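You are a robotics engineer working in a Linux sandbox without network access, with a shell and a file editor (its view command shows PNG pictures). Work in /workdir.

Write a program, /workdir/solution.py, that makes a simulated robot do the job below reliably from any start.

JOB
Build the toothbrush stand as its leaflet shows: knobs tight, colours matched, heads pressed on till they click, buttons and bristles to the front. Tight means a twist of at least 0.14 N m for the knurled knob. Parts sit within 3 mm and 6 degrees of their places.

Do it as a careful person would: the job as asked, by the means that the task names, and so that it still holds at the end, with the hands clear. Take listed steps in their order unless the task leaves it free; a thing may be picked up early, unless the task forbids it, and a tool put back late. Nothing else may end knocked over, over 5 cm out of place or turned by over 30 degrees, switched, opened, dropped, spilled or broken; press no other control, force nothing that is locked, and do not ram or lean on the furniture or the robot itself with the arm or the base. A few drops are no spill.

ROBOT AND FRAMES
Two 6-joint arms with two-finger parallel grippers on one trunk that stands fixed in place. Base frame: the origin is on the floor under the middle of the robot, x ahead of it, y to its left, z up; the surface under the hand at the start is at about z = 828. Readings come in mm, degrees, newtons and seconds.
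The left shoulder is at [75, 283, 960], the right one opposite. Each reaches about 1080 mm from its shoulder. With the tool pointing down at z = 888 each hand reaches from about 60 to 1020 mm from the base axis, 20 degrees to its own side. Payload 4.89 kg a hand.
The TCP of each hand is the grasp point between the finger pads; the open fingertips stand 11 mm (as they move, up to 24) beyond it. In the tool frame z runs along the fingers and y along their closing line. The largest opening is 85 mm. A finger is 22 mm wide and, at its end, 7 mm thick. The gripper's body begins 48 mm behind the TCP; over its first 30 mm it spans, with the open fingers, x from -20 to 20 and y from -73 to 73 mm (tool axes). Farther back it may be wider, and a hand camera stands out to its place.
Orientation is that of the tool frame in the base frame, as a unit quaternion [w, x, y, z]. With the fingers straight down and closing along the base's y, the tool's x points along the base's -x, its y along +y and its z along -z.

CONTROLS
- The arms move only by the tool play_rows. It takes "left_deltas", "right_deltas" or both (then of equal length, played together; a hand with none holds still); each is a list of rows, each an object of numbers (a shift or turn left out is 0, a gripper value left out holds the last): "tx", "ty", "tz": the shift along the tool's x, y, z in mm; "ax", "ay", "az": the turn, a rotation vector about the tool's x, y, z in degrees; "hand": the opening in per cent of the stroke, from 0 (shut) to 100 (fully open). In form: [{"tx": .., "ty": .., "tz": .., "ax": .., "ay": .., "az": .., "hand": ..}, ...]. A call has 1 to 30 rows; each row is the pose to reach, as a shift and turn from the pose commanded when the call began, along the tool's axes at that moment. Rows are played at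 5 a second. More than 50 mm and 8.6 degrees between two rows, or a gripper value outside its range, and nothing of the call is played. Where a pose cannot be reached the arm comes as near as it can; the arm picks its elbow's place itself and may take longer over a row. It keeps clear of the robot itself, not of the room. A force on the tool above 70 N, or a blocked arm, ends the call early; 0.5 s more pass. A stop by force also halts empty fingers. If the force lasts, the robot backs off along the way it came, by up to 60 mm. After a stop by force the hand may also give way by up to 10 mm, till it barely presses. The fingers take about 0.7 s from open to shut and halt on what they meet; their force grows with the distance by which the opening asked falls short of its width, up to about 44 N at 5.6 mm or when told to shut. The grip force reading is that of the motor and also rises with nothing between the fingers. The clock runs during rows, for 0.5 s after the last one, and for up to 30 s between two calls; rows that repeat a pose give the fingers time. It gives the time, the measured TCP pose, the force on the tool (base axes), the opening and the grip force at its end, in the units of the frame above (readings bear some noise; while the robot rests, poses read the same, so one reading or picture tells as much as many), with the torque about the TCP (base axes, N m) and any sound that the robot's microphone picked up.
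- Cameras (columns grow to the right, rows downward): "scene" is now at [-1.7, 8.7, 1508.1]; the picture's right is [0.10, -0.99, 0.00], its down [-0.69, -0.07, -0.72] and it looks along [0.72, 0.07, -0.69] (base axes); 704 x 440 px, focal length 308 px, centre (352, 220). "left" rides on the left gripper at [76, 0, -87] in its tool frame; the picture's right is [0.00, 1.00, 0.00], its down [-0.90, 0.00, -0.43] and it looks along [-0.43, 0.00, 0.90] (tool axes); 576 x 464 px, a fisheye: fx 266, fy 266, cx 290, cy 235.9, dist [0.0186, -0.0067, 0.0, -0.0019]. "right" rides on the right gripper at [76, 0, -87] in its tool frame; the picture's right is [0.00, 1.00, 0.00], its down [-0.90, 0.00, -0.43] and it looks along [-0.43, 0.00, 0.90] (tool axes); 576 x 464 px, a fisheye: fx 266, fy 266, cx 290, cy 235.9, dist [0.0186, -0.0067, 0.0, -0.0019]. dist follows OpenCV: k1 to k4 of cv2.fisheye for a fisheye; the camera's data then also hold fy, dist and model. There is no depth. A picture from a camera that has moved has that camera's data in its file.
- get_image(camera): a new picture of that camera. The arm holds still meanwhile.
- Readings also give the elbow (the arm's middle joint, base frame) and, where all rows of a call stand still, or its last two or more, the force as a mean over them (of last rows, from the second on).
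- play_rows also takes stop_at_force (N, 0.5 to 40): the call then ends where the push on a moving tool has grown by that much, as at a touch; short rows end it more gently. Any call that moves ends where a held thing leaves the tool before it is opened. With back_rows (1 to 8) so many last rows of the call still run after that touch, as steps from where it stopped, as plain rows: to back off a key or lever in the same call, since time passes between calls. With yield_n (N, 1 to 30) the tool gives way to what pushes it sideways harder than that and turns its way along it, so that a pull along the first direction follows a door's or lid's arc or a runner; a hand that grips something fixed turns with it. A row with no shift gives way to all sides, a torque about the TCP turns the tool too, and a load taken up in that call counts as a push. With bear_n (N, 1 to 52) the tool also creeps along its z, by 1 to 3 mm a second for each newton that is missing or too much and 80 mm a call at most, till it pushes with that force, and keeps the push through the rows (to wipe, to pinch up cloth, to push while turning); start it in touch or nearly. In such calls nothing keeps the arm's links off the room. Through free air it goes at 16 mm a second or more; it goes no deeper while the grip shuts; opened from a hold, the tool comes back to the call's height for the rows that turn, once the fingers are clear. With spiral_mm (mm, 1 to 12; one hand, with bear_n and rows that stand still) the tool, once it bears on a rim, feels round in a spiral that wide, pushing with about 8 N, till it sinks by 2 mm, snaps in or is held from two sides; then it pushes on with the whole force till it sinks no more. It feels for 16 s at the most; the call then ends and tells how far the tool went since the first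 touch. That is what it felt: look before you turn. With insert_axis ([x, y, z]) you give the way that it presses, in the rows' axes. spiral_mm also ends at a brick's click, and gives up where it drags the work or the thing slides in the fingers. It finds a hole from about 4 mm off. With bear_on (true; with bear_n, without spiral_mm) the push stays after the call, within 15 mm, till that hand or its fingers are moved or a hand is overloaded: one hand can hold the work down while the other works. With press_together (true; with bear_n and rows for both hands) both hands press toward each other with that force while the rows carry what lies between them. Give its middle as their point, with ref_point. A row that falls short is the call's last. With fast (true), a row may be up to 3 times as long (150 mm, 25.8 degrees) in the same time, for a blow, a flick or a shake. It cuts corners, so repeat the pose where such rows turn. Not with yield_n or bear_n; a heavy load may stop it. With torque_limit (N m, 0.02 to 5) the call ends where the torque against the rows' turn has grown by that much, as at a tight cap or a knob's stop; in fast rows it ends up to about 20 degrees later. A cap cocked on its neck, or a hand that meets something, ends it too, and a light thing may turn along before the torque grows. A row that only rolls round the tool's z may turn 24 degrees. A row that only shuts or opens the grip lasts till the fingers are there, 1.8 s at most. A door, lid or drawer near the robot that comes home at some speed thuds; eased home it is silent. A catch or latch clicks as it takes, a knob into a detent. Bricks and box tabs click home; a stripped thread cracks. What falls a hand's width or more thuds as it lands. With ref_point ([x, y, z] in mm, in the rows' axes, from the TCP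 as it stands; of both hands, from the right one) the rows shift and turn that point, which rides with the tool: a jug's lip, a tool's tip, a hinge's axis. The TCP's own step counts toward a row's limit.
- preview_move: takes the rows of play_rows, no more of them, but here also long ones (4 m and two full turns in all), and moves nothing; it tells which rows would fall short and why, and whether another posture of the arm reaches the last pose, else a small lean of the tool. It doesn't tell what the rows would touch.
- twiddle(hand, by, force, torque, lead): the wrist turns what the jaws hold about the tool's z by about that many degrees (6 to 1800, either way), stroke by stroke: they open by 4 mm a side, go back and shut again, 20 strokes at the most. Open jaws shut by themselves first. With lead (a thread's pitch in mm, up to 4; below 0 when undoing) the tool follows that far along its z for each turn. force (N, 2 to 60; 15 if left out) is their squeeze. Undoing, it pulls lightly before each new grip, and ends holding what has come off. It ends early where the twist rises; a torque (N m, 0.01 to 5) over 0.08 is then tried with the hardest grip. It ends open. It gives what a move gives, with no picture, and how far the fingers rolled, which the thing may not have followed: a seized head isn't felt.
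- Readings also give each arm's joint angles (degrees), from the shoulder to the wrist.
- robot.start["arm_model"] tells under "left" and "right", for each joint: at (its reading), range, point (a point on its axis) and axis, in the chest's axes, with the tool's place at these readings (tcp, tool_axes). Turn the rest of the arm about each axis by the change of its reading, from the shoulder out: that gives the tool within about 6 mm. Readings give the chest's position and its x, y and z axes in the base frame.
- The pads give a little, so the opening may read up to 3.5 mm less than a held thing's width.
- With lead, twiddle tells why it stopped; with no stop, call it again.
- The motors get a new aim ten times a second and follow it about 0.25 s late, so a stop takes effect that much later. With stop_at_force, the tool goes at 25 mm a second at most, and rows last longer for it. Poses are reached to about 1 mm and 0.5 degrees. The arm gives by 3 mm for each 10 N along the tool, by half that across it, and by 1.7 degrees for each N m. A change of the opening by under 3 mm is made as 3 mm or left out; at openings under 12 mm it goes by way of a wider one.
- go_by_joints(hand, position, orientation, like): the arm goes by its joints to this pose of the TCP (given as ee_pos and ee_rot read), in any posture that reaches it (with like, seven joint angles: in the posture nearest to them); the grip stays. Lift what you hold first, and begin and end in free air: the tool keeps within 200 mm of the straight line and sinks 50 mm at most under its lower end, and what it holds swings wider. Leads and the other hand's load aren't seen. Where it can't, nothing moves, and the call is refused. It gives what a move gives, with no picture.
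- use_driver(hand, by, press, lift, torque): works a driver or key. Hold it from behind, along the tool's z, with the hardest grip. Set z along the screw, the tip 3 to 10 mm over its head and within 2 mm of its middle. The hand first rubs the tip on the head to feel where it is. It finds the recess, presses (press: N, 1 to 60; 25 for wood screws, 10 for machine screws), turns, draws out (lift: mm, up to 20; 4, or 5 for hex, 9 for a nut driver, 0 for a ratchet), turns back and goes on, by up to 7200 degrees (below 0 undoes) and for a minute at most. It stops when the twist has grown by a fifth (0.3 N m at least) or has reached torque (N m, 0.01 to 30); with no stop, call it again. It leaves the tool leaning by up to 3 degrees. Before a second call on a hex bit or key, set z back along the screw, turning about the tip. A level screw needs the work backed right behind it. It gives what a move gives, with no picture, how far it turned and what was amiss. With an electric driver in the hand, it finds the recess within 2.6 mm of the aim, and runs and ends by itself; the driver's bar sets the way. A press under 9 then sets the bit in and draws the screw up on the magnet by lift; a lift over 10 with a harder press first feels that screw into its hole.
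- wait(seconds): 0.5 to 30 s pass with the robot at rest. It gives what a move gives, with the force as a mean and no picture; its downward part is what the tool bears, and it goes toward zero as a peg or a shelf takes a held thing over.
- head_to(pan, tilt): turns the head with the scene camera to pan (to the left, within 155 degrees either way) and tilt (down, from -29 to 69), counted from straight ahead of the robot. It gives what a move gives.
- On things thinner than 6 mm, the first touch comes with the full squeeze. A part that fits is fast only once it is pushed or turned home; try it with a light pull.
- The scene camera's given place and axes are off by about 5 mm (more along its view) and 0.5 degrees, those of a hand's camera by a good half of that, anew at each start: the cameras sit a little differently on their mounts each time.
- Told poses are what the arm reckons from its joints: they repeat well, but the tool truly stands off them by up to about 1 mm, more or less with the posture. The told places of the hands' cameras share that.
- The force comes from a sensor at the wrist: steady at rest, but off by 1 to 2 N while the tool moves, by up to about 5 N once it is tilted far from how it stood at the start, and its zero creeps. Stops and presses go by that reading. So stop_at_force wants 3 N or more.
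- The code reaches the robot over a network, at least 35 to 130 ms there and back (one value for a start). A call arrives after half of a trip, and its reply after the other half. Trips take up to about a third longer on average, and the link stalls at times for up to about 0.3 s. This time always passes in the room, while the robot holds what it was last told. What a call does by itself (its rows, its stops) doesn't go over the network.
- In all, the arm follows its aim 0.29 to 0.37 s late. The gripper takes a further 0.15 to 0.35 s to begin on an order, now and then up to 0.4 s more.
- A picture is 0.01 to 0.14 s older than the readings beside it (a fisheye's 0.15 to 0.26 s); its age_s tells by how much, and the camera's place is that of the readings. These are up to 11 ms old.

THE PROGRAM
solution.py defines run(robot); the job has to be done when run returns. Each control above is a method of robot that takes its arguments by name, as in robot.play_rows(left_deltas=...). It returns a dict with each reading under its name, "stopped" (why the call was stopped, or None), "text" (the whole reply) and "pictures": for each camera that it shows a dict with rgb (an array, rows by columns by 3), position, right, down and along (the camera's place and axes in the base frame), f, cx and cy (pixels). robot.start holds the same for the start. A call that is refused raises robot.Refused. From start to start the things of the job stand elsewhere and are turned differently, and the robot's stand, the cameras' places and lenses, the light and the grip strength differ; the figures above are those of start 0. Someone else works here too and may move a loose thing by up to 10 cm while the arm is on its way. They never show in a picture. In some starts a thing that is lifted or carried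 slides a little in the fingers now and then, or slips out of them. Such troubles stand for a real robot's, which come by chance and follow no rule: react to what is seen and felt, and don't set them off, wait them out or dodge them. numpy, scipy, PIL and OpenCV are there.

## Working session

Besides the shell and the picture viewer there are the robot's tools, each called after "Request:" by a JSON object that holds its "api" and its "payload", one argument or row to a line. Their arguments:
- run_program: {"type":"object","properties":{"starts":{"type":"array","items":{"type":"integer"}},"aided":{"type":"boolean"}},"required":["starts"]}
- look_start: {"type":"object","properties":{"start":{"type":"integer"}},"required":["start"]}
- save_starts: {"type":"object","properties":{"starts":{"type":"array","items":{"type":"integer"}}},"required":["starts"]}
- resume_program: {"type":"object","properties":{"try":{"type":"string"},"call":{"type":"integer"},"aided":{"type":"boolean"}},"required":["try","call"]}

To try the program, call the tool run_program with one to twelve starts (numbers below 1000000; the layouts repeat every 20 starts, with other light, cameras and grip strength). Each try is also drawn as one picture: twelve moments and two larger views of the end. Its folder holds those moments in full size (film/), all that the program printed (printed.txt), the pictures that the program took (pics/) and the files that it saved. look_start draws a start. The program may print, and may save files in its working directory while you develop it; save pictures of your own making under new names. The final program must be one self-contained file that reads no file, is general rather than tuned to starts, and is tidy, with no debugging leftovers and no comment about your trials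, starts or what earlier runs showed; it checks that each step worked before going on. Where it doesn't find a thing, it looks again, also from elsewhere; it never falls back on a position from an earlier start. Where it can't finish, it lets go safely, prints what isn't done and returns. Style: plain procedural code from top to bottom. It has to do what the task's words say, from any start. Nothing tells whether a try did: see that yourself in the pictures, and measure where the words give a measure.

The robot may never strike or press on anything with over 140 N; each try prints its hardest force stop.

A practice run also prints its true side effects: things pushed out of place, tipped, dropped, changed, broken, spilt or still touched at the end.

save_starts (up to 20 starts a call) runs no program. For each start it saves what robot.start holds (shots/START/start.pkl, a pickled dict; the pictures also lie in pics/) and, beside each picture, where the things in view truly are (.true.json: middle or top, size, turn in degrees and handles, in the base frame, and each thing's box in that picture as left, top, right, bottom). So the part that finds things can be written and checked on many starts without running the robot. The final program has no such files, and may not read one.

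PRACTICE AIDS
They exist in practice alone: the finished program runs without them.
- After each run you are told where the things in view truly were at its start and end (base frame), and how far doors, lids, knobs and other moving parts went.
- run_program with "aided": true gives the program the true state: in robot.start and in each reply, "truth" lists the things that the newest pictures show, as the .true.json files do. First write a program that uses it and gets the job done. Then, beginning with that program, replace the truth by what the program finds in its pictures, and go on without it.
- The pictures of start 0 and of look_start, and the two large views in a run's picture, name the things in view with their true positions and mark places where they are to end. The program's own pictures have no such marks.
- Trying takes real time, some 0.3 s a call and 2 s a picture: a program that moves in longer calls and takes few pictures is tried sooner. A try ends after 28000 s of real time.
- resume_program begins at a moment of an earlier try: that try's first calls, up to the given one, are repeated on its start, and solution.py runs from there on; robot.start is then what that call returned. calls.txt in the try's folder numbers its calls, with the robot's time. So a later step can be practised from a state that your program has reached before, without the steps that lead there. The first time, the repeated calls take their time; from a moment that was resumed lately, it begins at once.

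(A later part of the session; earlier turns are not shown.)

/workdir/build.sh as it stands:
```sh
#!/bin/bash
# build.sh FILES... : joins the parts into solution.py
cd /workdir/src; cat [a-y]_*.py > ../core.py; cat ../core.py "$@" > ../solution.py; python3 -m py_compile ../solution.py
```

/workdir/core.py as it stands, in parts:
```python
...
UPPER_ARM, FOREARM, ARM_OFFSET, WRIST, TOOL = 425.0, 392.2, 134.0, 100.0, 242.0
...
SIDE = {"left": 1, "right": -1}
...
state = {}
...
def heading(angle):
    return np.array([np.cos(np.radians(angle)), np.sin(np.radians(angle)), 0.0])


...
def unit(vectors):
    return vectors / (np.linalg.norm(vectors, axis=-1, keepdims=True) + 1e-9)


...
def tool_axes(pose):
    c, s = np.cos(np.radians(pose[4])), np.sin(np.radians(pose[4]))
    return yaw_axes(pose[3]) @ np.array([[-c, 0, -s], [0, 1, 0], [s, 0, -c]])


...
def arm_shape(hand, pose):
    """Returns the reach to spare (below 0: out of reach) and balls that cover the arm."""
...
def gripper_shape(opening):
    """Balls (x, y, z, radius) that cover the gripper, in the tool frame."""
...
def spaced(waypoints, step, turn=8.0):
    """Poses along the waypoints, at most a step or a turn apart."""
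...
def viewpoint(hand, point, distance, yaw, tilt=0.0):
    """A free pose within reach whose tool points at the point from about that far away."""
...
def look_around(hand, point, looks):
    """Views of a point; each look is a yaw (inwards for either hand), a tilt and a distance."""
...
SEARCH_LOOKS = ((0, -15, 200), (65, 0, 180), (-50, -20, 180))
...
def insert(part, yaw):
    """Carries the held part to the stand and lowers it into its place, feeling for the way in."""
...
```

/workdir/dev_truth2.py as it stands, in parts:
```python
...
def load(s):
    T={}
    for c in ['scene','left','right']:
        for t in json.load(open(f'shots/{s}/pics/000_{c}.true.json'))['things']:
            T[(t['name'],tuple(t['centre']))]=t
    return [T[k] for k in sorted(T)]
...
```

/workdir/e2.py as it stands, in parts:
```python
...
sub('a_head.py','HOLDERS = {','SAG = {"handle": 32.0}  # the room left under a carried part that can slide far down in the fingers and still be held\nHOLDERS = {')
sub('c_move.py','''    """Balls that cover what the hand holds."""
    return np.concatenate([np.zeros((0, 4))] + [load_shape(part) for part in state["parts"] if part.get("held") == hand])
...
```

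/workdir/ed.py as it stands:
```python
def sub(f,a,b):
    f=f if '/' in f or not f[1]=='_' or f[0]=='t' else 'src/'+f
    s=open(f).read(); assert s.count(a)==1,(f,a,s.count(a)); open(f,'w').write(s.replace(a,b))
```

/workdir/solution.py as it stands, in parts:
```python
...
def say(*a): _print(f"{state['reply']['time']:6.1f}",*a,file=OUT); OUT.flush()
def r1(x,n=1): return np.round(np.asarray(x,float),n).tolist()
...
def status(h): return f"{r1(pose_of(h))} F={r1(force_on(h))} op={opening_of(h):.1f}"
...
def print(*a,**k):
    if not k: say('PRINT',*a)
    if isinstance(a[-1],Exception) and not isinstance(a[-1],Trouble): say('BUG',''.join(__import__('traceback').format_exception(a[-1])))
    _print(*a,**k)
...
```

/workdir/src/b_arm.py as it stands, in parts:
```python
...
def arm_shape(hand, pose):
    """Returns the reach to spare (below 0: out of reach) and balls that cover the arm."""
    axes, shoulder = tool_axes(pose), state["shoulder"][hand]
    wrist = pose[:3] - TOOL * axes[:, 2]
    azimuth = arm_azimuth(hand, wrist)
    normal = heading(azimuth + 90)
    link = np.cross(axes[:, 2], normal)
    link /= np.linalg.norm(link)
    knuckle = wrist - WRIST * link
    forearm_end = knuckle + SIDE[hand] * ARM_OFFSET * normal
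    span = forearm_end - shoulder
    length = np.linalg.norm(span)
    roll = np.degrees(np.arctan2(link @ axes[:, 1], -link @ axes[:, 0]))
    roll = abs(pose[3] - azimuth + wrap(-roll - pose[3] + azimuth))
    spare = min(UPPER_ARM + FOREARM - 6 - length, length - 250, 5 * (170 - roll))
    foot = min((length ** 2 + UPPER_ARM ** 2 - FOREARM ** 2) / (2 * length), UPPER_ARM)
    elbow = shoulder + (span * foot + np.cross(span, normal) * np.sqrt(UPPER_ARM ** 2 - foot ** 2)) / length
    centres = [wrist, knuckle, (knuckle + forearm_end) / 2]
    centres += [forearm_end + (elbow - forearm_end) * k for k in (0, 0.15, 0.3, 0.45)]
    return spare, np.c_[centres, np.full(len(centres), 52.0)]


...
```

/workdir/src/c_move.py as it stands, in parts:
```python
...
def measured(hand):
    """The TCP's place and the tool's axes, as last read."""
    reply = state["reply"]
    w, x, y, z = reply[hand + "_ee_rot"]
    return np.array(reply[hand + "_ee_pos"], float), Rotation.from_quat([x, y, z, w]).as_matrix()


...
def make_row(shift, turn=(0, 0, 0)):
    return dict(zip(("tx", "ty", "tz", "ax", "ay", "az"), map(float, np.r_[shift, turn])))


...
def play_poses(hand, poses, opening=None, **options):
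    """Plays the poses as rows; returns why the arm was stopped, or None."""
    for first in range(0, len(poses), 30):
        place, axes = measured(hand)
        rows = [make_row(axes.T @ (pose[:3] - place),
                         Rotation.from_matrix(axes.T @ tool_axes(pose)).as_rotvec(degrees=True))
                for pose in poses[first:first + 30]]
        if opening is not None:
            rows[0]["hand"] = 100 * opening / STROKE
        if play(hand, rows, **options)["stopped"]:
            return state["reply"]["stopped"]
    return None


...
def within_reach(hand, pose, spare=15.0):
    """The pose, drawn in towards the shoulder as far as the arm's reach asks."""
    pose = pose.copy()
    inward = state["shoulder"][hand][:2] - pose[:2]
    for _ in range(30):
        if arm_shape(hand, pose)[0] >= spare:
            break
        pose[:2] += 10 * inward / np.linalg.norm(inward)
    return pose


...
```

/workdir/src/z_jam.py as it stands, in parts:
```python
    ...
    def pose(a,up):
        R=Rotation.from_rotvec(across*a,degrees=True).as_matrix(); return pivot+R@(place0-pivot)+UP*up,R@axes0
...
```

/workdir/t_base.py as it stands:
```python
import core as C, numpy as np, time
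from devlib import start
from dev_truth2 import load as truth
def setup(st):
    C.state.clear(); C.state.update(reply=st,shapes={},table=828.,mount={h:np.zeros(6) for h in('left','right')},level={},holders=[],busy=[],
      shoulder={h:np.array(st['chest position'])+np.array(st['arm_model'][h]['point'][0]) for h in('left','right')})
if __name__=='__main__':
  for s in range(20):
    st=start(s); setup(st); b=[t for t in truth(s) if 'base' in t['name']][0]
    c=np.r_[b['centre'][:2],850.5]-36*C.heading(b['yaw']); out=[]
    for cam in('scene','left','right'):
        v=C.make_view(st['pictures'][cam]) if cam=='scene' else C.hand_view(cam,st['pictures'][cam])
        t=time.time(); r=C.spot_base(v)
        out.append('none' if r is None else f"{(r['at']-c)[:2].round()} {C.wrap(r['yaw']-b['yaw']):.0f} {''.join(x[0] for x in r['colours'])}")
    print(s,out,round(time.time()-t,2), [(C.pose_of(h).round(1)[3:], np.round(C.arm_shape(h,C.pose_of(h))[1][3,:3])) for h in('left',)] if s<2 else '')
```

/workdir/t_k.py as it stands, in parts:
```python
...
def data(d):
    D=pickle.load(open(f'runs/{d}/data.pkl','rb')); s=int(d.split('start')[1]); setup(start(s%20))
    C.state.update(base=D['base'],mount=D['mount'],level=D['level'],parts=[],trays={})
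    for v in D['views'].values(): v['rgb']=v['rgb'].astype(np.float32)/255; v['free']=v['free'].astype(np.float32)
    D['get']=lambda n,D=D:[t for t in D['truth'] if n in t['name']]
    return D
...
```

Request:
{"api": "resume_program", "payload": {
  "try": "047_start273",
  "call": 407,
  "aided": true
}}

```text
start 273: the program ran to its end; ended at 807 s after 12 calls; force stops 0; side effects: none; picture: runs/048_start273/film.png
truly, at the start (base frame, mm): toothbrush stand base middle [738.0, 121.0, 876.0], turned -86.0 degrees; spacer tube middle [647.0, 439.0, 859.0], turned 85.0 degrees; spacer tube middle [632.0, 546.0, 860.0], turned 157.0 degrees; bamboo rack plate middle [795.0, 460.0, 850.0], turned -90.0 degrees; rinsing beaker middle [690.0, 365.0, 874.0], turned -132.0 degrees; blue brush handle middle [748.0, -241.0, 907.0], turned -94.0 degrees; pink brush handle middle [756.0, -117.0, 907.0], turned -94.0 degrees; green brush handle middle [745.0, -303.0, 907.0], turned -94.0 degrees; orange brush handle middle [752.0, -179.0, 907.0], turned -94.0 degrees; knurled knob middle [675.0, 490.0, 841.0], turned -90.0 degrees; knurled knob middle [730.0, 490.0, 841.0], turned -90.0 degrees; blue brush head middle [656.0, -173.0, 866.0], turned -94.0 degrees; pink brush head middle [648.0, -297.0, 866.0], turned -94.0 degrees; green brush head middle [659.0, -111.0, 866.0], turned -94.0 degrees; orange brush head middle [652.0, -235.0, 866.0], turned -94.0 degrees; toothbrush tray middle [700.0, -207.0, 841.0], turned -94.0 degrees
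truly, at the end (base frame, mm): toothbrush stand base middle [738.0, 121.0, 876.0], turned -86.0 degrees; spacer tube middle [727.0, 262.0, 877.0], turned -56.0 degrees; spacer tube middle [743.0, 51.0, 877.0], turned 161.0 degrees; bamboo rack plate middle [735.0, 156.0, 909.0], turned -85.0 degrees; rinsing beaker middle [690.0, 368.0, 874.0], turned -130.0 degrees; blue brush handle middle [746.0, -241.0, 907.0], turned -93.0 degrees; pink brush handle middle [753.0, -117.0, 907.0], turned -93.0 degrees; green brush handle middle [743.0, -303.0, 907.0], turned -93.0 degrees; orange brush handle middle [750.0, -179.0, 907.0], turned -93.0 degrees; knurled knob middle [743.0, 51.0, 927.0], turned -40.0 degrees; knurled knob middle [727.0, 263.0, 927.0], turned -30.0 degrees; blue brush head middle [651.0, -28.0, 836.0], turned 55.0 degrees; pink brush head middle [623.0, -183.0, 844.0], turned 54.0 degrees; green brush head middle [656.0, -112.0, 866.0], turned -93.0 degrees; orange brush head middle [650.0, -236.0, 866.0], turned -93.0 degrees; toothbrush tray middle [698.0, -208.0, 841.0], turned -93.0 degrees
```

```bash
cd /workdir; cut -c1-420 runs/048_start273/out.txt
```

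```text
 800.8 [608.5, -173.1, 944.1, 145.0, 70.0] F=[3.1, 2.8, -0.2] op=27.2 J=[31.3, 37.1, 0.0, 115.3, 200.6, 149.3, -142.3] elbow=[274.9, -280.8, 1299.0]
 800.8 [608.2, -174.5, 949.4, 138.5, 66.2] every row is in reach
 801.9 [607.9, -174.8, 949.4, 138.5, 66.1] F=[3.4, 2.9, -0.3] op=27.2 J=[31.6, 32.6, 0.0, 113.5, 179.3, 151.0, -127.1] elbow=[251.0, -293.9, 1317.8]
 801.9 [607.9, -176.0, 954.7, 131.9, 62.3] every row is in reach
 803.0 [607.8, -175.9, 954.5, 132.1, 62.6] F=[3.3, 3.1, -0.2] op=27.2 J=[31.4, 29.2, 0.0, 110.5, 159.1, 150.7, -112.3] elbow=[233.1, -306.1, 1331.0]
 803.0 [607.6, -177.4, 960.0, 125.3, 58.4] every row is in reach
 804.0 [607.3, -177.2, 959.7, 125.1, 58.5] F=[2.4, 2.7, -0.1] op=27.2 J=[30.8, 26.7, 0.0, 105.9, 139.8, 148.2, -98.2] elbow=[221.0, -316.1, 1340.3]
 804.0 [607.3, -178.9, 965.4, 118.7, 54.6] every row is in reach
 805.0 [607.9, -179.2, 965.5, 118.7, 54.8] F=[2.2, 2.3, -0.1] op=27.2 J=[29.8, 25.8, 0.0, 101.0, 125.1, 144.8, -88.0] elbow=[217.1, -321.9, 1343.0]
 805.0 [607.0, -180.4, 970.7, 112.1, 50.7] every row is in reach
 806.0 [606.4, -180.6, 970.6, 112.3, 50.5] F=[3.0, 1.5, 0.0] op=27.2 J=[28.6, 25.4, 0.0, 96.2, 113.9, 140.1, -80.0] elbow=[216.7, -326.1, 1344.0]
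 806.0 [606.7, -181.8, 976.0, 105.5, 46.9] every row is in reach
 807.0 [607.2, -181.1, 975.9, 105.3, 46.6] F=[2.2, 2.2, 0.2] op=27.2 J=[27.2, 25.9, 0.0, 91.2, 104.7, 135.3, -72.9] elbow=[221.9, -329.1, 1342.0]
```

```bash
cd /workdir; cat > src/z_res.py <<'EOF'
def J(h): return f"{status(h)} J={state['reply'][h+'_joint angles']} elbow={state['reply'][h+'_elbow']} rot={state['reply'][h+'_ee_rot']}"
def begin2(robot,run,n=-1):
    D=pickle.load(open('/workdir/runs/%s/data.pkl'%run,'rb')); k=D['views'][n]
    state.clear(); state.update(robot=robot,reply=robot.start,shapes={},busy=[],shoulder={'left':np.array([60.,420,960]),'right':np.array([60.,-420,960])})
    state.update(mount=D['mount'],trays=D['trays'],table=D['table'],base=k['base'],parts=k['parts'],working=k['hand'],edge=D['edge'],holders=D['holders'])
    return k['parts'][k['part']]
_gl=glide
def glide(hand,way,*a,**k):
    say('glide',r1(way,0),a,k); _gl(hand,way,*a,**k)
def run(robot):
    p=begin2(robot,'047_start273'); h='right'; p.pop('at')
    say(J(h))
    pt=np.array([654,-205,868.])+34*heading(-35)
    for q in (pt,pt-68*heading(-35)): say(r1(viewpoint(h,q,200,0,-15)))
    try: look_around(h,pt-68*heading(-35),SEARCH_LOOKS[:1])
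    except Trouble as e: say(e)
    say(J(h)); say(state['reply']['text'])
EOF
./build.sh dev.txt z_res.py
```

```text
(no output)
```

Request:
{"api": "resume_program", "payload": {
  "try": "047_start273",
  "call": 407,
  "aided": true
}}

```text
start 273: the program ran to its end; ended at 803 s after 1 calls; force stops 1, the hardest at 418 N; side effects: tb green does not stay where it was left; tb orange head does not stay where it was left; picture: runs/049_start273/film.png
truly, at the start (base frame, mm): toothbrush stand base middle [738.0, 121.0, 876.0], turned -86.0 degrees; spacer tube middle [647.0, 439.0, 859.0], turned 85.0 degrees; spacer tube middle [632.0, 546.0, 860.0], turned 157.0 degrees; bamboo rack plate middle [795.0, 460.0, 850.0], turned -90.0 degrees; rinsing beaker middle [690.0, 365.0, 874.0], turned -132.0 degrees; blue brush handle middle [748.0, -241.0, 907.0], turned -94.0 degrees; pink brush handle middle [756.0, -117.0, 907.0], turned -94.0 degrees; green brush handle middle [745.0, -303.0, 907.0], turned -94.0 degrees; orange brush handle middle [752.0, -179.0, 907.0], turned -94.0 degrees; knurled knob middle [675.0, 490.0, 841.0], turned -90.0 degrees; knurled knob middle [730.0, 490.0, 841.0], turned -90.0 degrees; blue brush head middle [656.0, -173.0, 866.0], turned -94.0 degrees; pink brush head middle [648.0, -297.0, 866.0], turned -94.0 degrees; green brush head middle [659.0, -111.0, 866.0], turned -94.0 degrees; orange brush head middle [652.0, -235.0, 866.0], turned -94.0 degrees; toothbrush tray middle [700.0, -207.0, 841.0], turned -94.0 degrees
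truly, at the end (base frame, mm): toothbrush stand base middle [738.0, 121.0, 876.0], turned -86.0 degrees; spacer tube middle [727.0, 262.0, 877.0], turned -56.0 degrees; spacer tube middle [743.0, 51.0, 877.0], turned 161.0 degrees; bamboo rack plate middle [735.0, 156.0, 909.0], turned -85.0 degrees; rinsing beaker middle [690.0, 368.0, 874.0], turned -130.0 degrees; blue brush handle middle [746.0, -241.0, 907.0], turned -93.0 degrees; pink brush handle middle [753.0, -117.0, 907.0], turned -93.0 degrees; green brush handle middle [743.0, -303.0, 907.0], turned -93.0 degrees; orange brush handle middle [750.0, -179.0, 907.0], turned -93.0 degrees; knurled knob middle [743.0, 51.0, 927.0], turned -40.0 degrees; knurled knob middle [727.0, 263.0, 927.0], turned -30.0 degrees; blue brush head middle [651.0, -28.0, 836.0], turned 55.0 degrees; pink brush head middle [623.0, -183.0, 844.0], turned 54.0 degrees; green brush head middle [656.0, -112.0, 866.0], turned -93.0 degrees; orange brush head middle [650.0, -236.0, 866.0], turned -93.0 degrees; toothbrush tray middle [698.0, -208.0, 841.0], turned -93.0 degrees
```

```bash
cd /workdir; cut -c1-420 runs/049_start273/out.txt | head -40
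```

```text
 800.8 [608.5, -173.1, 944.1, 145.0, 70.0] F=[3.1, 2.8, -0.2] op=27.2 J=[31.3, 37.1, 0.0, 115.3, 200.6, 149.3, -142.3] elbow=[274.9, -280.8, 1299.0] rot=[0.171, 0.781, -0.247, 0.548]
 800.8 [630.1, -224.5, 1061.2, 0.0, -15.0]
 800.8 [574.4, -185.5, 1061.2, 0.0, -15.0]
 800.8 glide [[574.0, -185.0, 1061.0, 0.0, -15.0]] (85.0, 45.0) {}
 803.0     > play_rows ['stops so far: 1, the hardest at 418 N', 'stopped in row 5 (right hand): the force on the tool passed its limit at 418 N (the readings are from after the stop); the commanded pose is now the measured one']
 803.0   ! travel the right hand was stopped: stopped in row 5 (right hand): the force on the tool passed its limit at 418 N (the readings are from after the stop); the commanded pose is now the measured one 
 803.0 the right hand was stopped: stopped in row 5 (right hand): the force on the tool passed its limit at 418 N (the readings are from after the stop); the commanded pose is now the measured one
 803.0 [674.7, -179.2, 951.3, 123.3, 74.5] F=[272.3, 31.8, 79.8] op=65.9 J=[29.9, 41.0, 0.0, 97.7, 156.1, 163.8, -102.3] elbow=[298.0, -275.2, 1280.9] rot=[0.253, 0.686, -0.403, 0.55]
 803.0 time: 803.0
left_ee_pos: [378.5, 399.2, 1149.9]
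left_ee_rot: [0.0, -0.001, 1.0, 0.0]
left_contact_force: [-2.6, -0.6, 1.7]
left_ft_torque: [0.08, -0.2, 0.0]
left_opening: 85.1
left_gripper_force: 0.0
left_joint angles: [-20.8, -27.6, 0.0, 109.5, 81.8, 90.0, -20.8]
left_elbow: [-121.9, 342.8, 1336.9]
right_ee_pos: [674.7, -179.2, 951.3]
right_ee_rot: [0.253, 0.686, -0.403, 0.55]
right_contact_force: [272.3, 31.8, 79.8]
right_ft_torque: [1.53, 12.69, -12.02]
right_opening: 65.9
right_gripper_force: 0.1
right_joint angles: [29.9, 41.0, 0.0, 97.7, 156.1, 163.8, -102.3]
right_elbow: [298.0, -275.2, 1280.9]
right joints allow a turn about the tool's z of: [0.0, -50.0]
chest position: [-0.3, 0.7, 960.0]
chest axes: [[1.0, 0.0003, 0.0004], [-0.0003, 1.0, -0.001], [-0.0004, 0.001, 1.0]]
head pan, tilt: [9.1, 42.5]
stops so far: 1, the hardest at 418 N
stopped in row 5 (right hand): the force on the tool passed its limit at 418 N (the readings are from after the stop); the commanded pose is now the measured one
```

View /workdir/runs/049_start273/film.png

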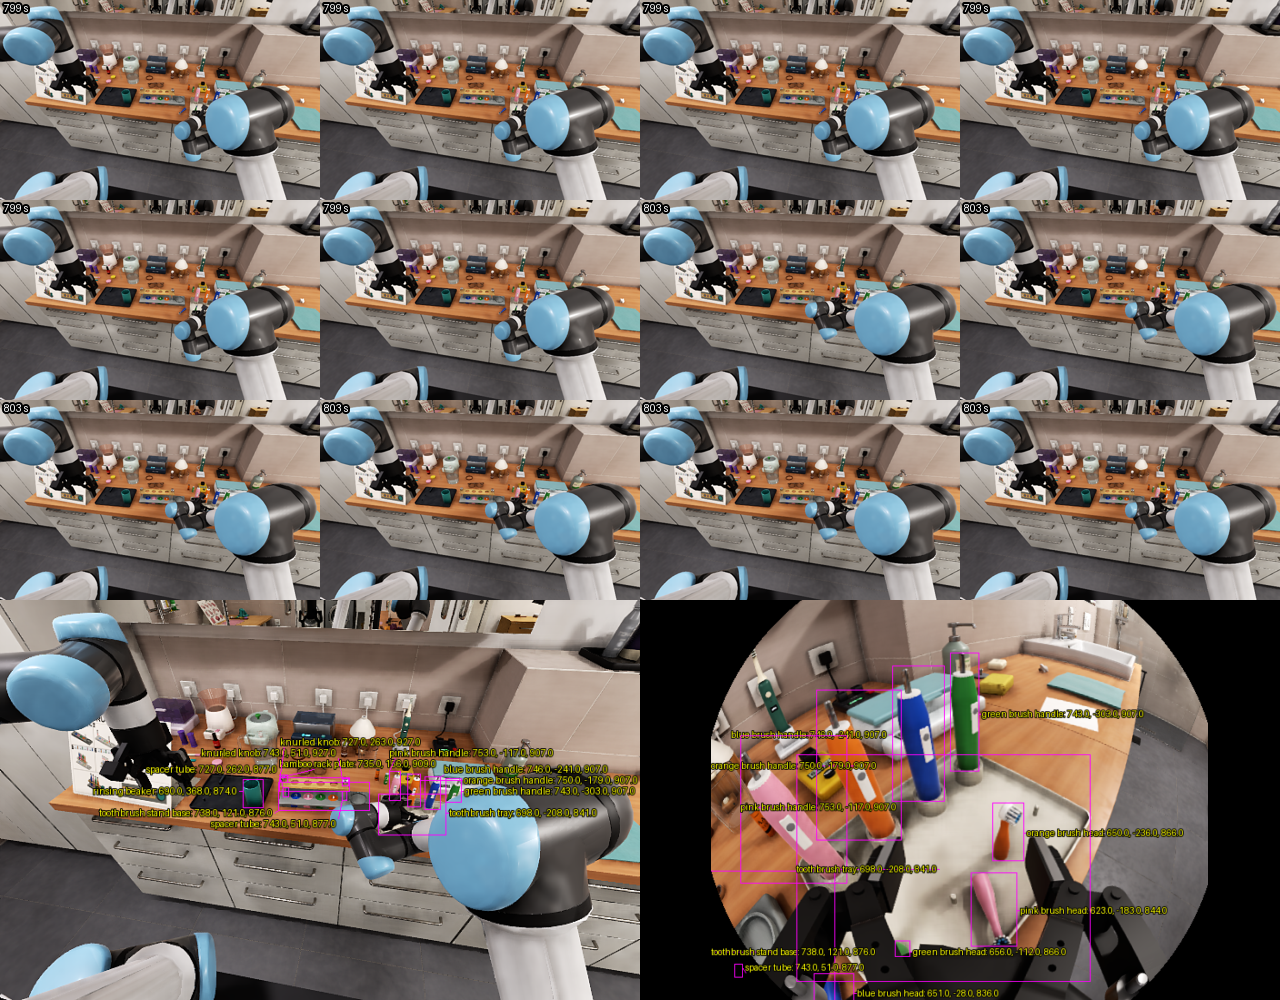

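```bash
cd /workdir; cat > t_y.py <<'EOF'
from t_n import *
D=load('047_start273')
def self_gap(hand,pose,op):
    sp,arm=C.arm_shape(hand,pose); b=C.gripper_shape(op); c=pose[:3]+b[:,:3]@C.tool_axes(pose).T
    d=np.linalg.norm(c[:,None]-arm[None,2:,:3],axis=2)-b[:,3:]-52; i,j=np.unravel_index(d.argmin(),d.shape)
    return round(d.min()),b[i].round().tolist(),j+2
s=np.array([608.5,-173.1,944.1,145,70]); g=np.array([574,-185,1061,0,-15.])
for p in [s]+C.spaced([s,g],45)[:9]: print(p.round(),self_gap('right',p,27),self_gap('right',p,66),self_gap('right',p,85))
print()
for tilt in (0,20,30,38,46,55,62,70):
    for sg in (1,-1):
        r=[(self_gap('right',np.array([650,-200,900,y,sg*tilt]),85)[0],y) for y in range(-170,180,10) if C.arm_shape('right',np.array([650,-200,900,y,sg*tilt]))[0]>0]
        print(sg*tilt,min(r),end='   ')
    print()
EOF
python t_y.py
```

```text
[ 608. -173.  944.  145.   70.] (13, [0.0, 0.0, -175.0, 41.0], np.int64(2)) (13, [0.0, 0.0, -175.0, 41.0], np.int64(2)) (10, [-9.0, 66.0, -88.0, 6.0], np.int64(3))
[ 607. -174.  949.  138.   66.] (12, [0.0, 0.0, -175.0, 41.0], np.int64(2)) (10, [-9.0, 64.0, -82.0, 6.0], np.int64(3)) (6, [-9.0, 66.0, -88.0, 6.0], np.int64(3))
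[ 605. -174.  955.  132.   62.] (13, [0.0, 0.0, -175.0, 41.0], np.int64(2)) (11, [9.0, 64.0, -82.0, 6.0], np.int64(3)) (7, [9.0, 66.0, -88.0, 6.0], np.int64(3))
[ 604. -175.  960.  125.   58.] (14, [0.0, 0.0, -175.0, 41.0], np.int64(2)) (14, [0.0, 0.0, -175.0, 41.0], np.int64(2)) (14, [0.0, 0.0, -175.0, 41.0], np.int64(2))
[ 602. -175.  965.  119.   55.] (15, [0.0, 0.0, -175.0, 41.0], np.int64(2)) (15, [0.0, 0.0, -175.0, 41.0], np.int64(2)) (15, [0.0, 0.0, -175.0, 41.0], np.int64(2))
[ 601. -176.  971.  112.   51.] (16, [0.0, 0.0, -200.0, 41.0], np.int64(2)) (16, [0.0, 0.0, -200.0, 41.0], np.int64(2)) (16, [0.0, 0.0, -200.0, 41.0], np.int64(2))
[ 599. -176.  976.  105.   47.] (18, [0.0, 0.0, -200.0, 41.0], np.int64(2)) (18, [0.0, 0.0, -200.0, 41.0], np.int64(2)) (18, [0.0, 0.0, -200.0, 41.0], np.int64(2))
[ 598. -177.  981.   99.   43.] (19, [0.0, 0.0, -200.0, 41.0], np.int64(2)) (19, [0.0, 0.0, -200.0, 41.0], np.int64(2)) (19, [0.0, 0.0, -200.0, 41.0], np.int64(2))
[ 596. -177.  987.   92.   39.] (21, [0.0, 0.0, -200.0, 41.0], np.int64(2)) (21, [0.0, 0.0, -200.0, 41.0], np.int64(2)) (21, [0.0, 0.0, -200.0, 41.0], np.int64(2))
[ 594. -178.  992.   86.   35.] (23, [0.0, 0.0, -200.0, 41.0], np.int64(2)) (23, [0.0, 0.0, -200.0, 41.0], np.int64(2)) (23, [0.0, 0.0, -200.0, 41.0], np.int64(2))

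0 (34, -160)   0 (34, -160)   
20 (27, 80)   -20 (27, -100)   
30 (23, 100)   -30 (23, -80)   
38 (20, 100)   -38 (20, -80)   
46 (14, 90)   -46 (18, -80)   
55 (-1, 90)   -55 (15, -70)   
62 (-10, 90)   -62 (8, -50)   
70 (-21, 100)   -70 (-3, -60)   
```

```bash
cd /workdir; cat > /tmp/e.py <<'EOF'
import sys; sys.path.insert(0,'/workdir')
from ed import sub
sub('b_arm.py','''    spare = min(UPPER_ARM + FOREARM - 6 - length, length - 250, 5 * (170 - roll))
''','''    fold = np.degrees(np.arcsin(SIDE[hand] * axes[:, 2] @ normal))  # folded too far, the open fingers meet the forearm
    spare = min(UPPER_ARM + FOREARM - 6 - length, length - 250, 5 * (170 - roll), 5 * (43 - fold))
''')
sub('c_move.py','''    for first in range(0, len(poses), 30):
        place, axes = measured(hand)
        rows = [make_row(axes.T @ (pose[:3] - place),
                         Rotation.from_matrix(axes.T @ tool_axes(pose)).as_rotvec(degrees=True))
                for pose in poses[first:first + 30]]
''','''    while poses:
        place, axes = measured(hand)
        moves = [(axes.T @ (pose[:3] - place), Rotation.from_matrix(axes.T @ tool_axes(pose)).as_rotvec(degrees=True))
                 for pose in poses[:30]]
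        extra = int(np.linalg.norm(moves[0][1]) / 8.5)  # a knock may have left the hand leaning
        rows = [make_row(*np.multiply(moves[0], k / (extra + 1))) for k in range(1, extra + 1)]
        rows += [make_row(*move) for move in moves[:30 - extra]]
        poses = poses[30 - extra:]
''')
sub('c_move.py','''    pose = pose.copy()
    inward = state["shoulder"][hand][:2] - pose[:2]
    for _ in range(30):
        if arm_shape(hand, pose)[0] >= spare:
            break
        pose[:2] += 10 * inward / np.linalg.norm(inward)
    return pose
''','''    step = np.r_[10 * unit(state["shoulder"][hand][:2] - pose[:2]), 0, 0, 0]
    while arm_shape(hand, pose)[0] < min(spare, arm_shape(hand, pose + step)[0] - 3):
        pose = pose + step
    return pose.copy()
''')
EOF
python /tmp/e.py; ./build.sh dev.txt; cat > t_y.py <<'EOF'
from t_n import *
D=load('047_start273')
def self_gap(hand,pose,op):
    sp,arm=C.arm_shape(hand,pose); b=C.gripper_shape(op); c=pose[:3]+b[:,:3]@C.tool_axes(pose).T
    d=np.linalg.norm(c[:,None]-arm[None,3:,:3],axis=2)-b[:,3:]-52; i,j=np.unravel_index(d.argmin(),d.shape)
    return round(d.min()),b[i].round().tolist(),int(j+3)
print(C.arm_shape('right',np.array([608.5,-173.1,944.1,145,70]))[0],C.arm_shape('left',np.array([608.5,173.1,944.1,-145,70]))[0])
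rng=np.random.default_rng(0); R=[]
for i in range(20000):
    h=['left','right'][i%2]; p=np.array([rng.uniform(480,850),rng.uniform(-500,550),rng.uniform(850,1100),rng.uniform(-200,200),rng.uniform(-70,70)])
    if C.arm_shape(h,p)[0]>0: R.append((self_gap(h,p,85),h,p.round().tolist(),round(C.arm_shape(h,p)[0])))
R.sort(); print(len(R)); [print(r) for r in R[:6]]
print(C.within_reach('left',np.array([1200,300,900,0,0.])),C.within_reach('right',np.array([608.5,-173.1,944.1,145,70])))
EOF
python t_y.py; for s in 270 271; do echo == $s; grep -n -E "DROPPED|PINCH|pinched|moved clear|PRINT|examined|took|plan_for|drop" runs/047_start$s/out.txt | cut -c1-230; done
```

```text
-81.83660972488408 -81.98005533406561
9919
((0, [78.0, 0.0, -100.0, 21.0], 4), 'right', [695.0, -189.0, 996.0, 64.0, 63.0], 1)
((1, [78.0, 0.0, -100.0, 21.0], 4), 'left', [704.0, 248.0, 943.0, -61.0, 68.0], 15)
((6, [78.0, 0.0, -100.0, 21.0], 4), 'right', [535.0, 122.0, 1039.0, 106.0, 56.0], 0)
((10, [78.0, 0.0, -100.0, 21.0], 3), 'left', [741.0, 159.0, 974.0, -80.0, 52.0], 7)
((10, [78.0, 0.0, -100.0, 21.0], 4), 'right', [654.0, -451.0, 1042.0, 39.0, 64.0], 32)
((11, [78.0, 0.0, -100.0, 21.0], 3), 'right', [524.0, -287.0, 874.0, 72.0, 57.0], 5)
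[931.48817713 328.3090265  900.           0.           0.        ] [ 608.5 -173.1  944.1  145.    70. ]
== 270
24:  87.1  took False [626.4, 464.9, 928.8, -15.2, 29.8] F=[-0.3, -1.5, 0.4] op=34.3
27:  87.1  plan_for True
30:  90.1  took False [643.5, 441.2, 928.3, 0.0, 0.1] F=[0.4, 0.1, 0.2] op=34.3
32:  90.1  plan_for True
35:  91.5  took False [633.9, 434.5, 928.2, 0.0, 0.1] F=[0.3, 0.2, 0.1] op=34.3
37:  91.5  plan_for True
40:  98.7  took True [623.8, 465.2, 879.4, -0.0, -0.1] F=[0.1, 0.1, 0.3] op=15.5
52: 122.1 drop failed the spacer is not where it was
57: 162.4  examined True err [0.1, -0.0, 0.0] yaw -176.0 lean 0.0/0 [-0.0, -0.0, 1.0]
59: 162.4  plan_for True
60: 178.1  took True [716.1, 517.9, 878.3, 90.0, -30.0] F=[0.2, -1.4, -0.4] op=14.9
69: 203.1  plan_for True
72: 213.2  took True [773.8, 403.2, 868.6, 90.3, 0.2] F=[0.3, -0.1, 0.6] op=47.9
74: 215.0 PRINT Mishap: the left hand was stopped: stopped in row 6 (left hand): the held thing left the tool; the commanded pose is now the measured one
78: 253.6  examined True err [-0.4, 0.4, 0.6] yaw 0.2 lean 0.6/0 [0.01, -0.0, 1.0]
80: 253.6  plan_for True
81: 270.6  took True [774.1, 448.6, 869.4, 89.4, -0.4] F=[-0.1, -0.1, 0.3] op=47.9
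100: 314.8  took False [678.2, 310.8, 1011.5, 65.3, 0.1] F=[-0.2, -0.3, 0.2] op=85.0
103: 314.8  plan_for True
106: 323.4  took True [709.6, 433.5, 859.1, 0.2, 0.2] F=[0.3, -0.6, 1.2] op=21.4
120: 371.2  took False [680.3, 311.6, 1011.2, 64.8, 0.3] F=[-0.1, -0.1, 0.1] op=85.0
123: 371.2  plan_for True
126: 379.6  took True [655.0, 432.2, 857.9, -0.1, -0.1] F=[0.1, -0.6, 0.7] op=21.4
136: 420.6  took True [669.9, -220.0, 887.6, -5.0, -37.6] F=[2.3, 0.2, 1.5] op=12.9
137: 435.3 DROPPED blue head [([30.0, -71.0, 11.0], 109.0, 90)]
142: 471.4  examined True err [-1.4, -3.4, 0.9] yaw 88.9 lean 89.9/90 [-0.31, 0.95, 0.0]
147: 471.4  plan_for False
148: 471.4  PINCH ('right', [649.0, -316.0, 860.0, -70.0, 20.0], 28, [622.0, -39.0, 856.0, -70.0, 20.0]) [-0.31, 0.95, 0.0]
149: 487.9  pinched [648.6, -316.7, 860.5, -70.3, 20.1] F=[0.8, -0.5, 0.7] op=14.9
150: 503.3  moved clear [609.9, -5.9, 836.0]
155: 535.4  examined True err [-2.0, -3.4, 1.6] yaw 90.0 lean 88.7/90 [-0.34, 0.94, 0.02]
165: 551.1 PRINT Not done: blue handle, pink handle, green handle, orange handle, blue head, pink head, green head, orange head, beaker
== 271
24:  93.1  took True [726.5, 405.8, 876.9, 14.7, -38.1] F=[0.4, 0.3, 0.2] op=14.7
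25: 105.6 DROPPED spacer [([-94.0, -87.0, 31.0], -86.0, 0), ([17.0, 20.0, 11.0], 26.0, 90)]
31: 141.4  examined True err [-0.9, -2.0, 0.1] yaw 178.0 lean 90.0/90 [-0.41, 0.91, 0.0]
33: 141.4  plan_for True
34: 141.4  PINCH ('left', [768.0, 297.0, 860.0, -70.0, -20.0], 31, [670.0, 28.0, 856.0, -70.0, -20.0]) [-0.41, 0.91, 0.0]
35: 151.2  pinched [767.7, 296.7, 860.1, -69.8, -20.0] F=[-0.8, -0.6, 0.6] op=14.7
36: 165.9  moved clear [679.5, 4.3, 835.2]
41: 198.5  examined True err [-1.6, -0.9, 0.1] yaw -176.0 lean 90.0/90 [-0.41, 0.91, 0.0]
43: 198.5  plan_for True
44: 210.2  took True [664.7, 29.1, 856.7, -65.9, -35.1] F=[-1.1, -0.6, 0.6] op=14.7
48: 256.0  examined True err [-0.9, 0.4, 0.1] yaw 135.2 lean 0.0/0 [-0.0, -0.0, 1.0]
50: 256.0  plan_for True
51: 265.7  took True [679.3, -34.2, 875.1, -0.1, 0.0] F=[0.0, -0.2, 0.9] op=14.7
62: 292.2  took True [677.7, 393.6, 878.3, 30.1, -29.8] F=[0.5, -0.5, -0.1] op=16.1
63: 303.8 DROPPED spacer [([20.0, 21.0, 11.0], 4.0, 90), ([181.0, 33.0, 49.0], -179.0, 0)]
69: 338.9  examined True err [-1.1, -2.7, 0.1] yaw -160.0 lean 90.0/90 [-0.41, 0.91, 0.0]
71: 338.9  plan_for True
72: 338.9  PINCH ('left', [768.0, 293.0, 860.0, -70.0, -20.0], 31, [670.0, 28.0, 856.0, -70.0, -20.0]) [-0.41, 0.91, 0.0]
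73: 348.5  pinched [768.4, 293.1, 860.1, -70.1, -20.0] F=[-0.9, -0.5, 1.4] op=14.7
74: 362.9  moved clear [681.3, 4.3, 835.4]
79: 395.3  examined True err [-1.6, 1.2, 0.1] yaw 4.0 lean 90.0/90 [-0.41, 0.91, 0.0]
81: 395.3  plan_for True
82: 406.6  took True [665.8, 30.7, 856.6, -65.8, -35.0] F=[-0.9, -0.8, 1.5] op=14.7
86: 452.3  examined True err [-0.7, 0.3, 0.1] yaw -90.2 lean 0.0/0 [-0.0, -0.0, 1.0]
88: 452.3  plan_for True
89: 461.8  took True [678.1, -34.7, 874.3, 0.1, -9.9] F=[-0.4, -0.4, 0.9] op=14.7
97: 476.9  plan_for True
100: 487.7  took True [825.5, 289.6, 868.8, 85.5, -0.2] F=[-0.3, -0.4, 1.5] op=48.0
112: 523.8  took False [724.8, 232.6, 1011.3, 65.0, 0.1] F=[-0.4, -0.4, 0.7] op=85.0
115: 523.8  plan_for True
118: 532.4  took True [763.1, 324.9, 859.0, -0.1, 0.1] F=[-0.1, 0.2, 1.6] op=21.6
127: 568.2  took True [700.9, 327.0, 860.7, 15.2, -30.1] F=[-0.4, -0.1, 0.9] op=22.0
128: 581.5 DROPPED knob [([-1.0, 81.0, 15.0], 61.0, 86), ([181.0, 32.0, 99.0], -42.0, 0)]
132: 616.2  examined True err [0.7, 0.3, -2.4] yaw 3.2 lean 0.0/86 [-0.0, 0.0, 1.0]
136: 616.2  plan_for True
137: 616.2  PINCH ('left', [833.0, 289.0, 860.0, 0.0, -20.0], 36, [672.0, 5.0, 856.0, 0.0, -20.0]) [-0.0, 0.0, 1.0]
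138: 627.3  pinched [833.4, 289.6, 860.5, 0.0, -20.0] F=[-0.4, 0.1, 1.0] op=25.5
139: 643.8  moved clear [680.4, 4.7, 836.7]
142: 674.3  examined True err [-0.4, -0.1, -2.4] yaw 2.2 lean 0.0/86 [-0.0, -0.0, 1.0]
144: 674.3  plan_for True
146: 684.1 PRINT Mishap: the fingers missed the knob
150: 719.7  examined True err [-0.6, -0.7, -2.4] yaw 2.2 lean 0.0/86 [-0.0, -0.0, 1.0]
152: 719.7  plan_for True
153: 728.4  took True [677.4, 5.3, 856.3, -25.9, -9.9] F=[-0.9, 0.1, 1.0] op=21.6
186: 789.2 PRINT Mishap: the knob does not go into its place
192: 805.6  plan_for True
195: 812.6 PRINT Mishap: the fingers missed the knob
200: 848.1  examined False err [-3.1, 0.6, 5.4] yaw 0.1 lean 0.0/86 [-0.0, 0.0, 1.0]
205: 882.6  examined False err [49.3, 45.9, -2.4] yaw 0.1 lean 0.0/86 [0.0, 0.0, 1.0]
209: 907.4  examined False err [112.7, -159.9, 22.1] yaw 85.0 lean 90.0/86 [0.34, 0.94, 0.0]
213: 943.5  examined False err [0.7, -0.2, 2.4] yaw -158.0 lean 0.0/0 [-0.0, -0.0, 1.0]
217: 968.2  examined True err [66.7, -170.9, 22.1] yaw 135.0 lean 90.0/86 [-0.5, 0.87, 0.0]
222: 968.2  plan_for False
223: 968.2  PINCH ('right', [746.0, -167.0, 884.0, 30.0, 0.0], 32, [680.0, 5.0, 862.0, 30.0, 0.0]) [-0.5, 0.87, 0.0]
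224: 978.1  pinched [745.4, -166.7, 884.4, 30.1, 0.1] F=[-0.2, 0.3, 0.1] op=0.0
226: 978.1 PRINT Mishap: the fingers missed the knob
232:1014.7  examined True err [69.2, -174.7, 22.1] yaw 145.0 lean 90.0/86 [-0.64, 0.77, 0.0]
237:1014.7  plan_for False
238:1014.7  PINCH ('left', [742.0, -176.0, 879.0, 40.0, -20.0], 32, [674.0, -1.0, 856.0, 40.0, -20.0]) [-0.64, 0.77, 0.0]
239:1031.2  pinched [741.6, -176.4, 879.7, 39.8, -19.7] F=[-1.2, 1.4, 2.6] op=0.0
241:1031.2 PRINT Mishap: the fingers missed the knob
246:1072.5  examined False err [-0.2, -15.9, 9.2] yaw 145.0 lean 0.0/86 [-0.0, -0.0, 1.0]
252:1107.4  examined True err [69.7, -138.9, 22.1] yaw 65.0 lean 90.0/86 [-0.64, -0.77, -0.0]
257:1107.4  plan_for False
258:1107.4  PINCH ('left', [749.0, -135.0, 884.0, 50.0, 0.0], 36, [680.0, 5.0, 861.0, 50.0, 0.0]) [-0.64, -0.77, -0.0]
259:1123.9  pinched [748.9, -134.6, 883.2, 49.8, 0.1] F=[-0.5, 0.2, 0.6] op=0.0
261:1123.9 PRINT Mishap: the fingers missed the knob
270:1188.6  examined False err [0.1, -10.1, 7.7] yaw -178.0 lean 0.0/0 [-0.0, 0.0, 1.0]
274:1213.6  examined False err [74.8, -177.1, 22.1] yaw 155.0 lean 90.0/86 [-0.77, 0.64, 0.0]
278:1247.2  examined False err [80.6, -70.3, 97.5] yaw 155.0 lean 0.0/86 [-0.0, 0.0, 1.0]
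282:1271.2  examined True err [111.8, -181.1, 22.1] yaw 55.0 lean 90.0/86 [0.77, 0.64, 0.0]
287:1271.2  plan_for False
288:1271.2  PINCH ('right', [791.0, -177.0, 884.0, 40.0, 0.0], 36, [680.0, 5.0, 861.0, 40.0, 0.0]) [0.77, 0.64, 0.0]
289:1281.1  pinched [790.7, -176.9, 884.4, 39.7, 0.1] F=[0.3, 0.0, 0.2] op=0.0
291:1281.1 PRINT Mishap: the fingers missed the knob
296:1317.3  examined False err [1.3, -25.2, 15.9] yaw 55.0 lean 0.0/86 [0.0, -0.0, 1.0]
300:1341.3  examined False err [72.9, -136.9, 22.1] yaw 55.0 lean 90.0/86 [0.77, 0.64, 0.0]
305:1376.0  examined True err [111.8, -181.1, 22.1] yaw 55.0 lean 90.0/86 [0.77, 0.64, 0.0]
310:1376.0  plan_for False
311:1376.0  PINCH ('right', [791.0, -177.0, 884.0, -50.0, 0.0], 32, [680.0, 5.0, 862.0, -50.0, 0.0]) [0.77, 0.64, 0.0]
312:1388.6  pinched [791.1, -177.3, 883.7, -49.9, 0.4] F=[-0.3, -0.3, 0.4] op=0.0
314:1388.6 PRINT Mishap: the fingers missed the knob
316:1397.8 PRINT Not done: knob, blue handle, pink handle, green handle, orange handle, blue head, pink head, green head, orange head, beaker
```

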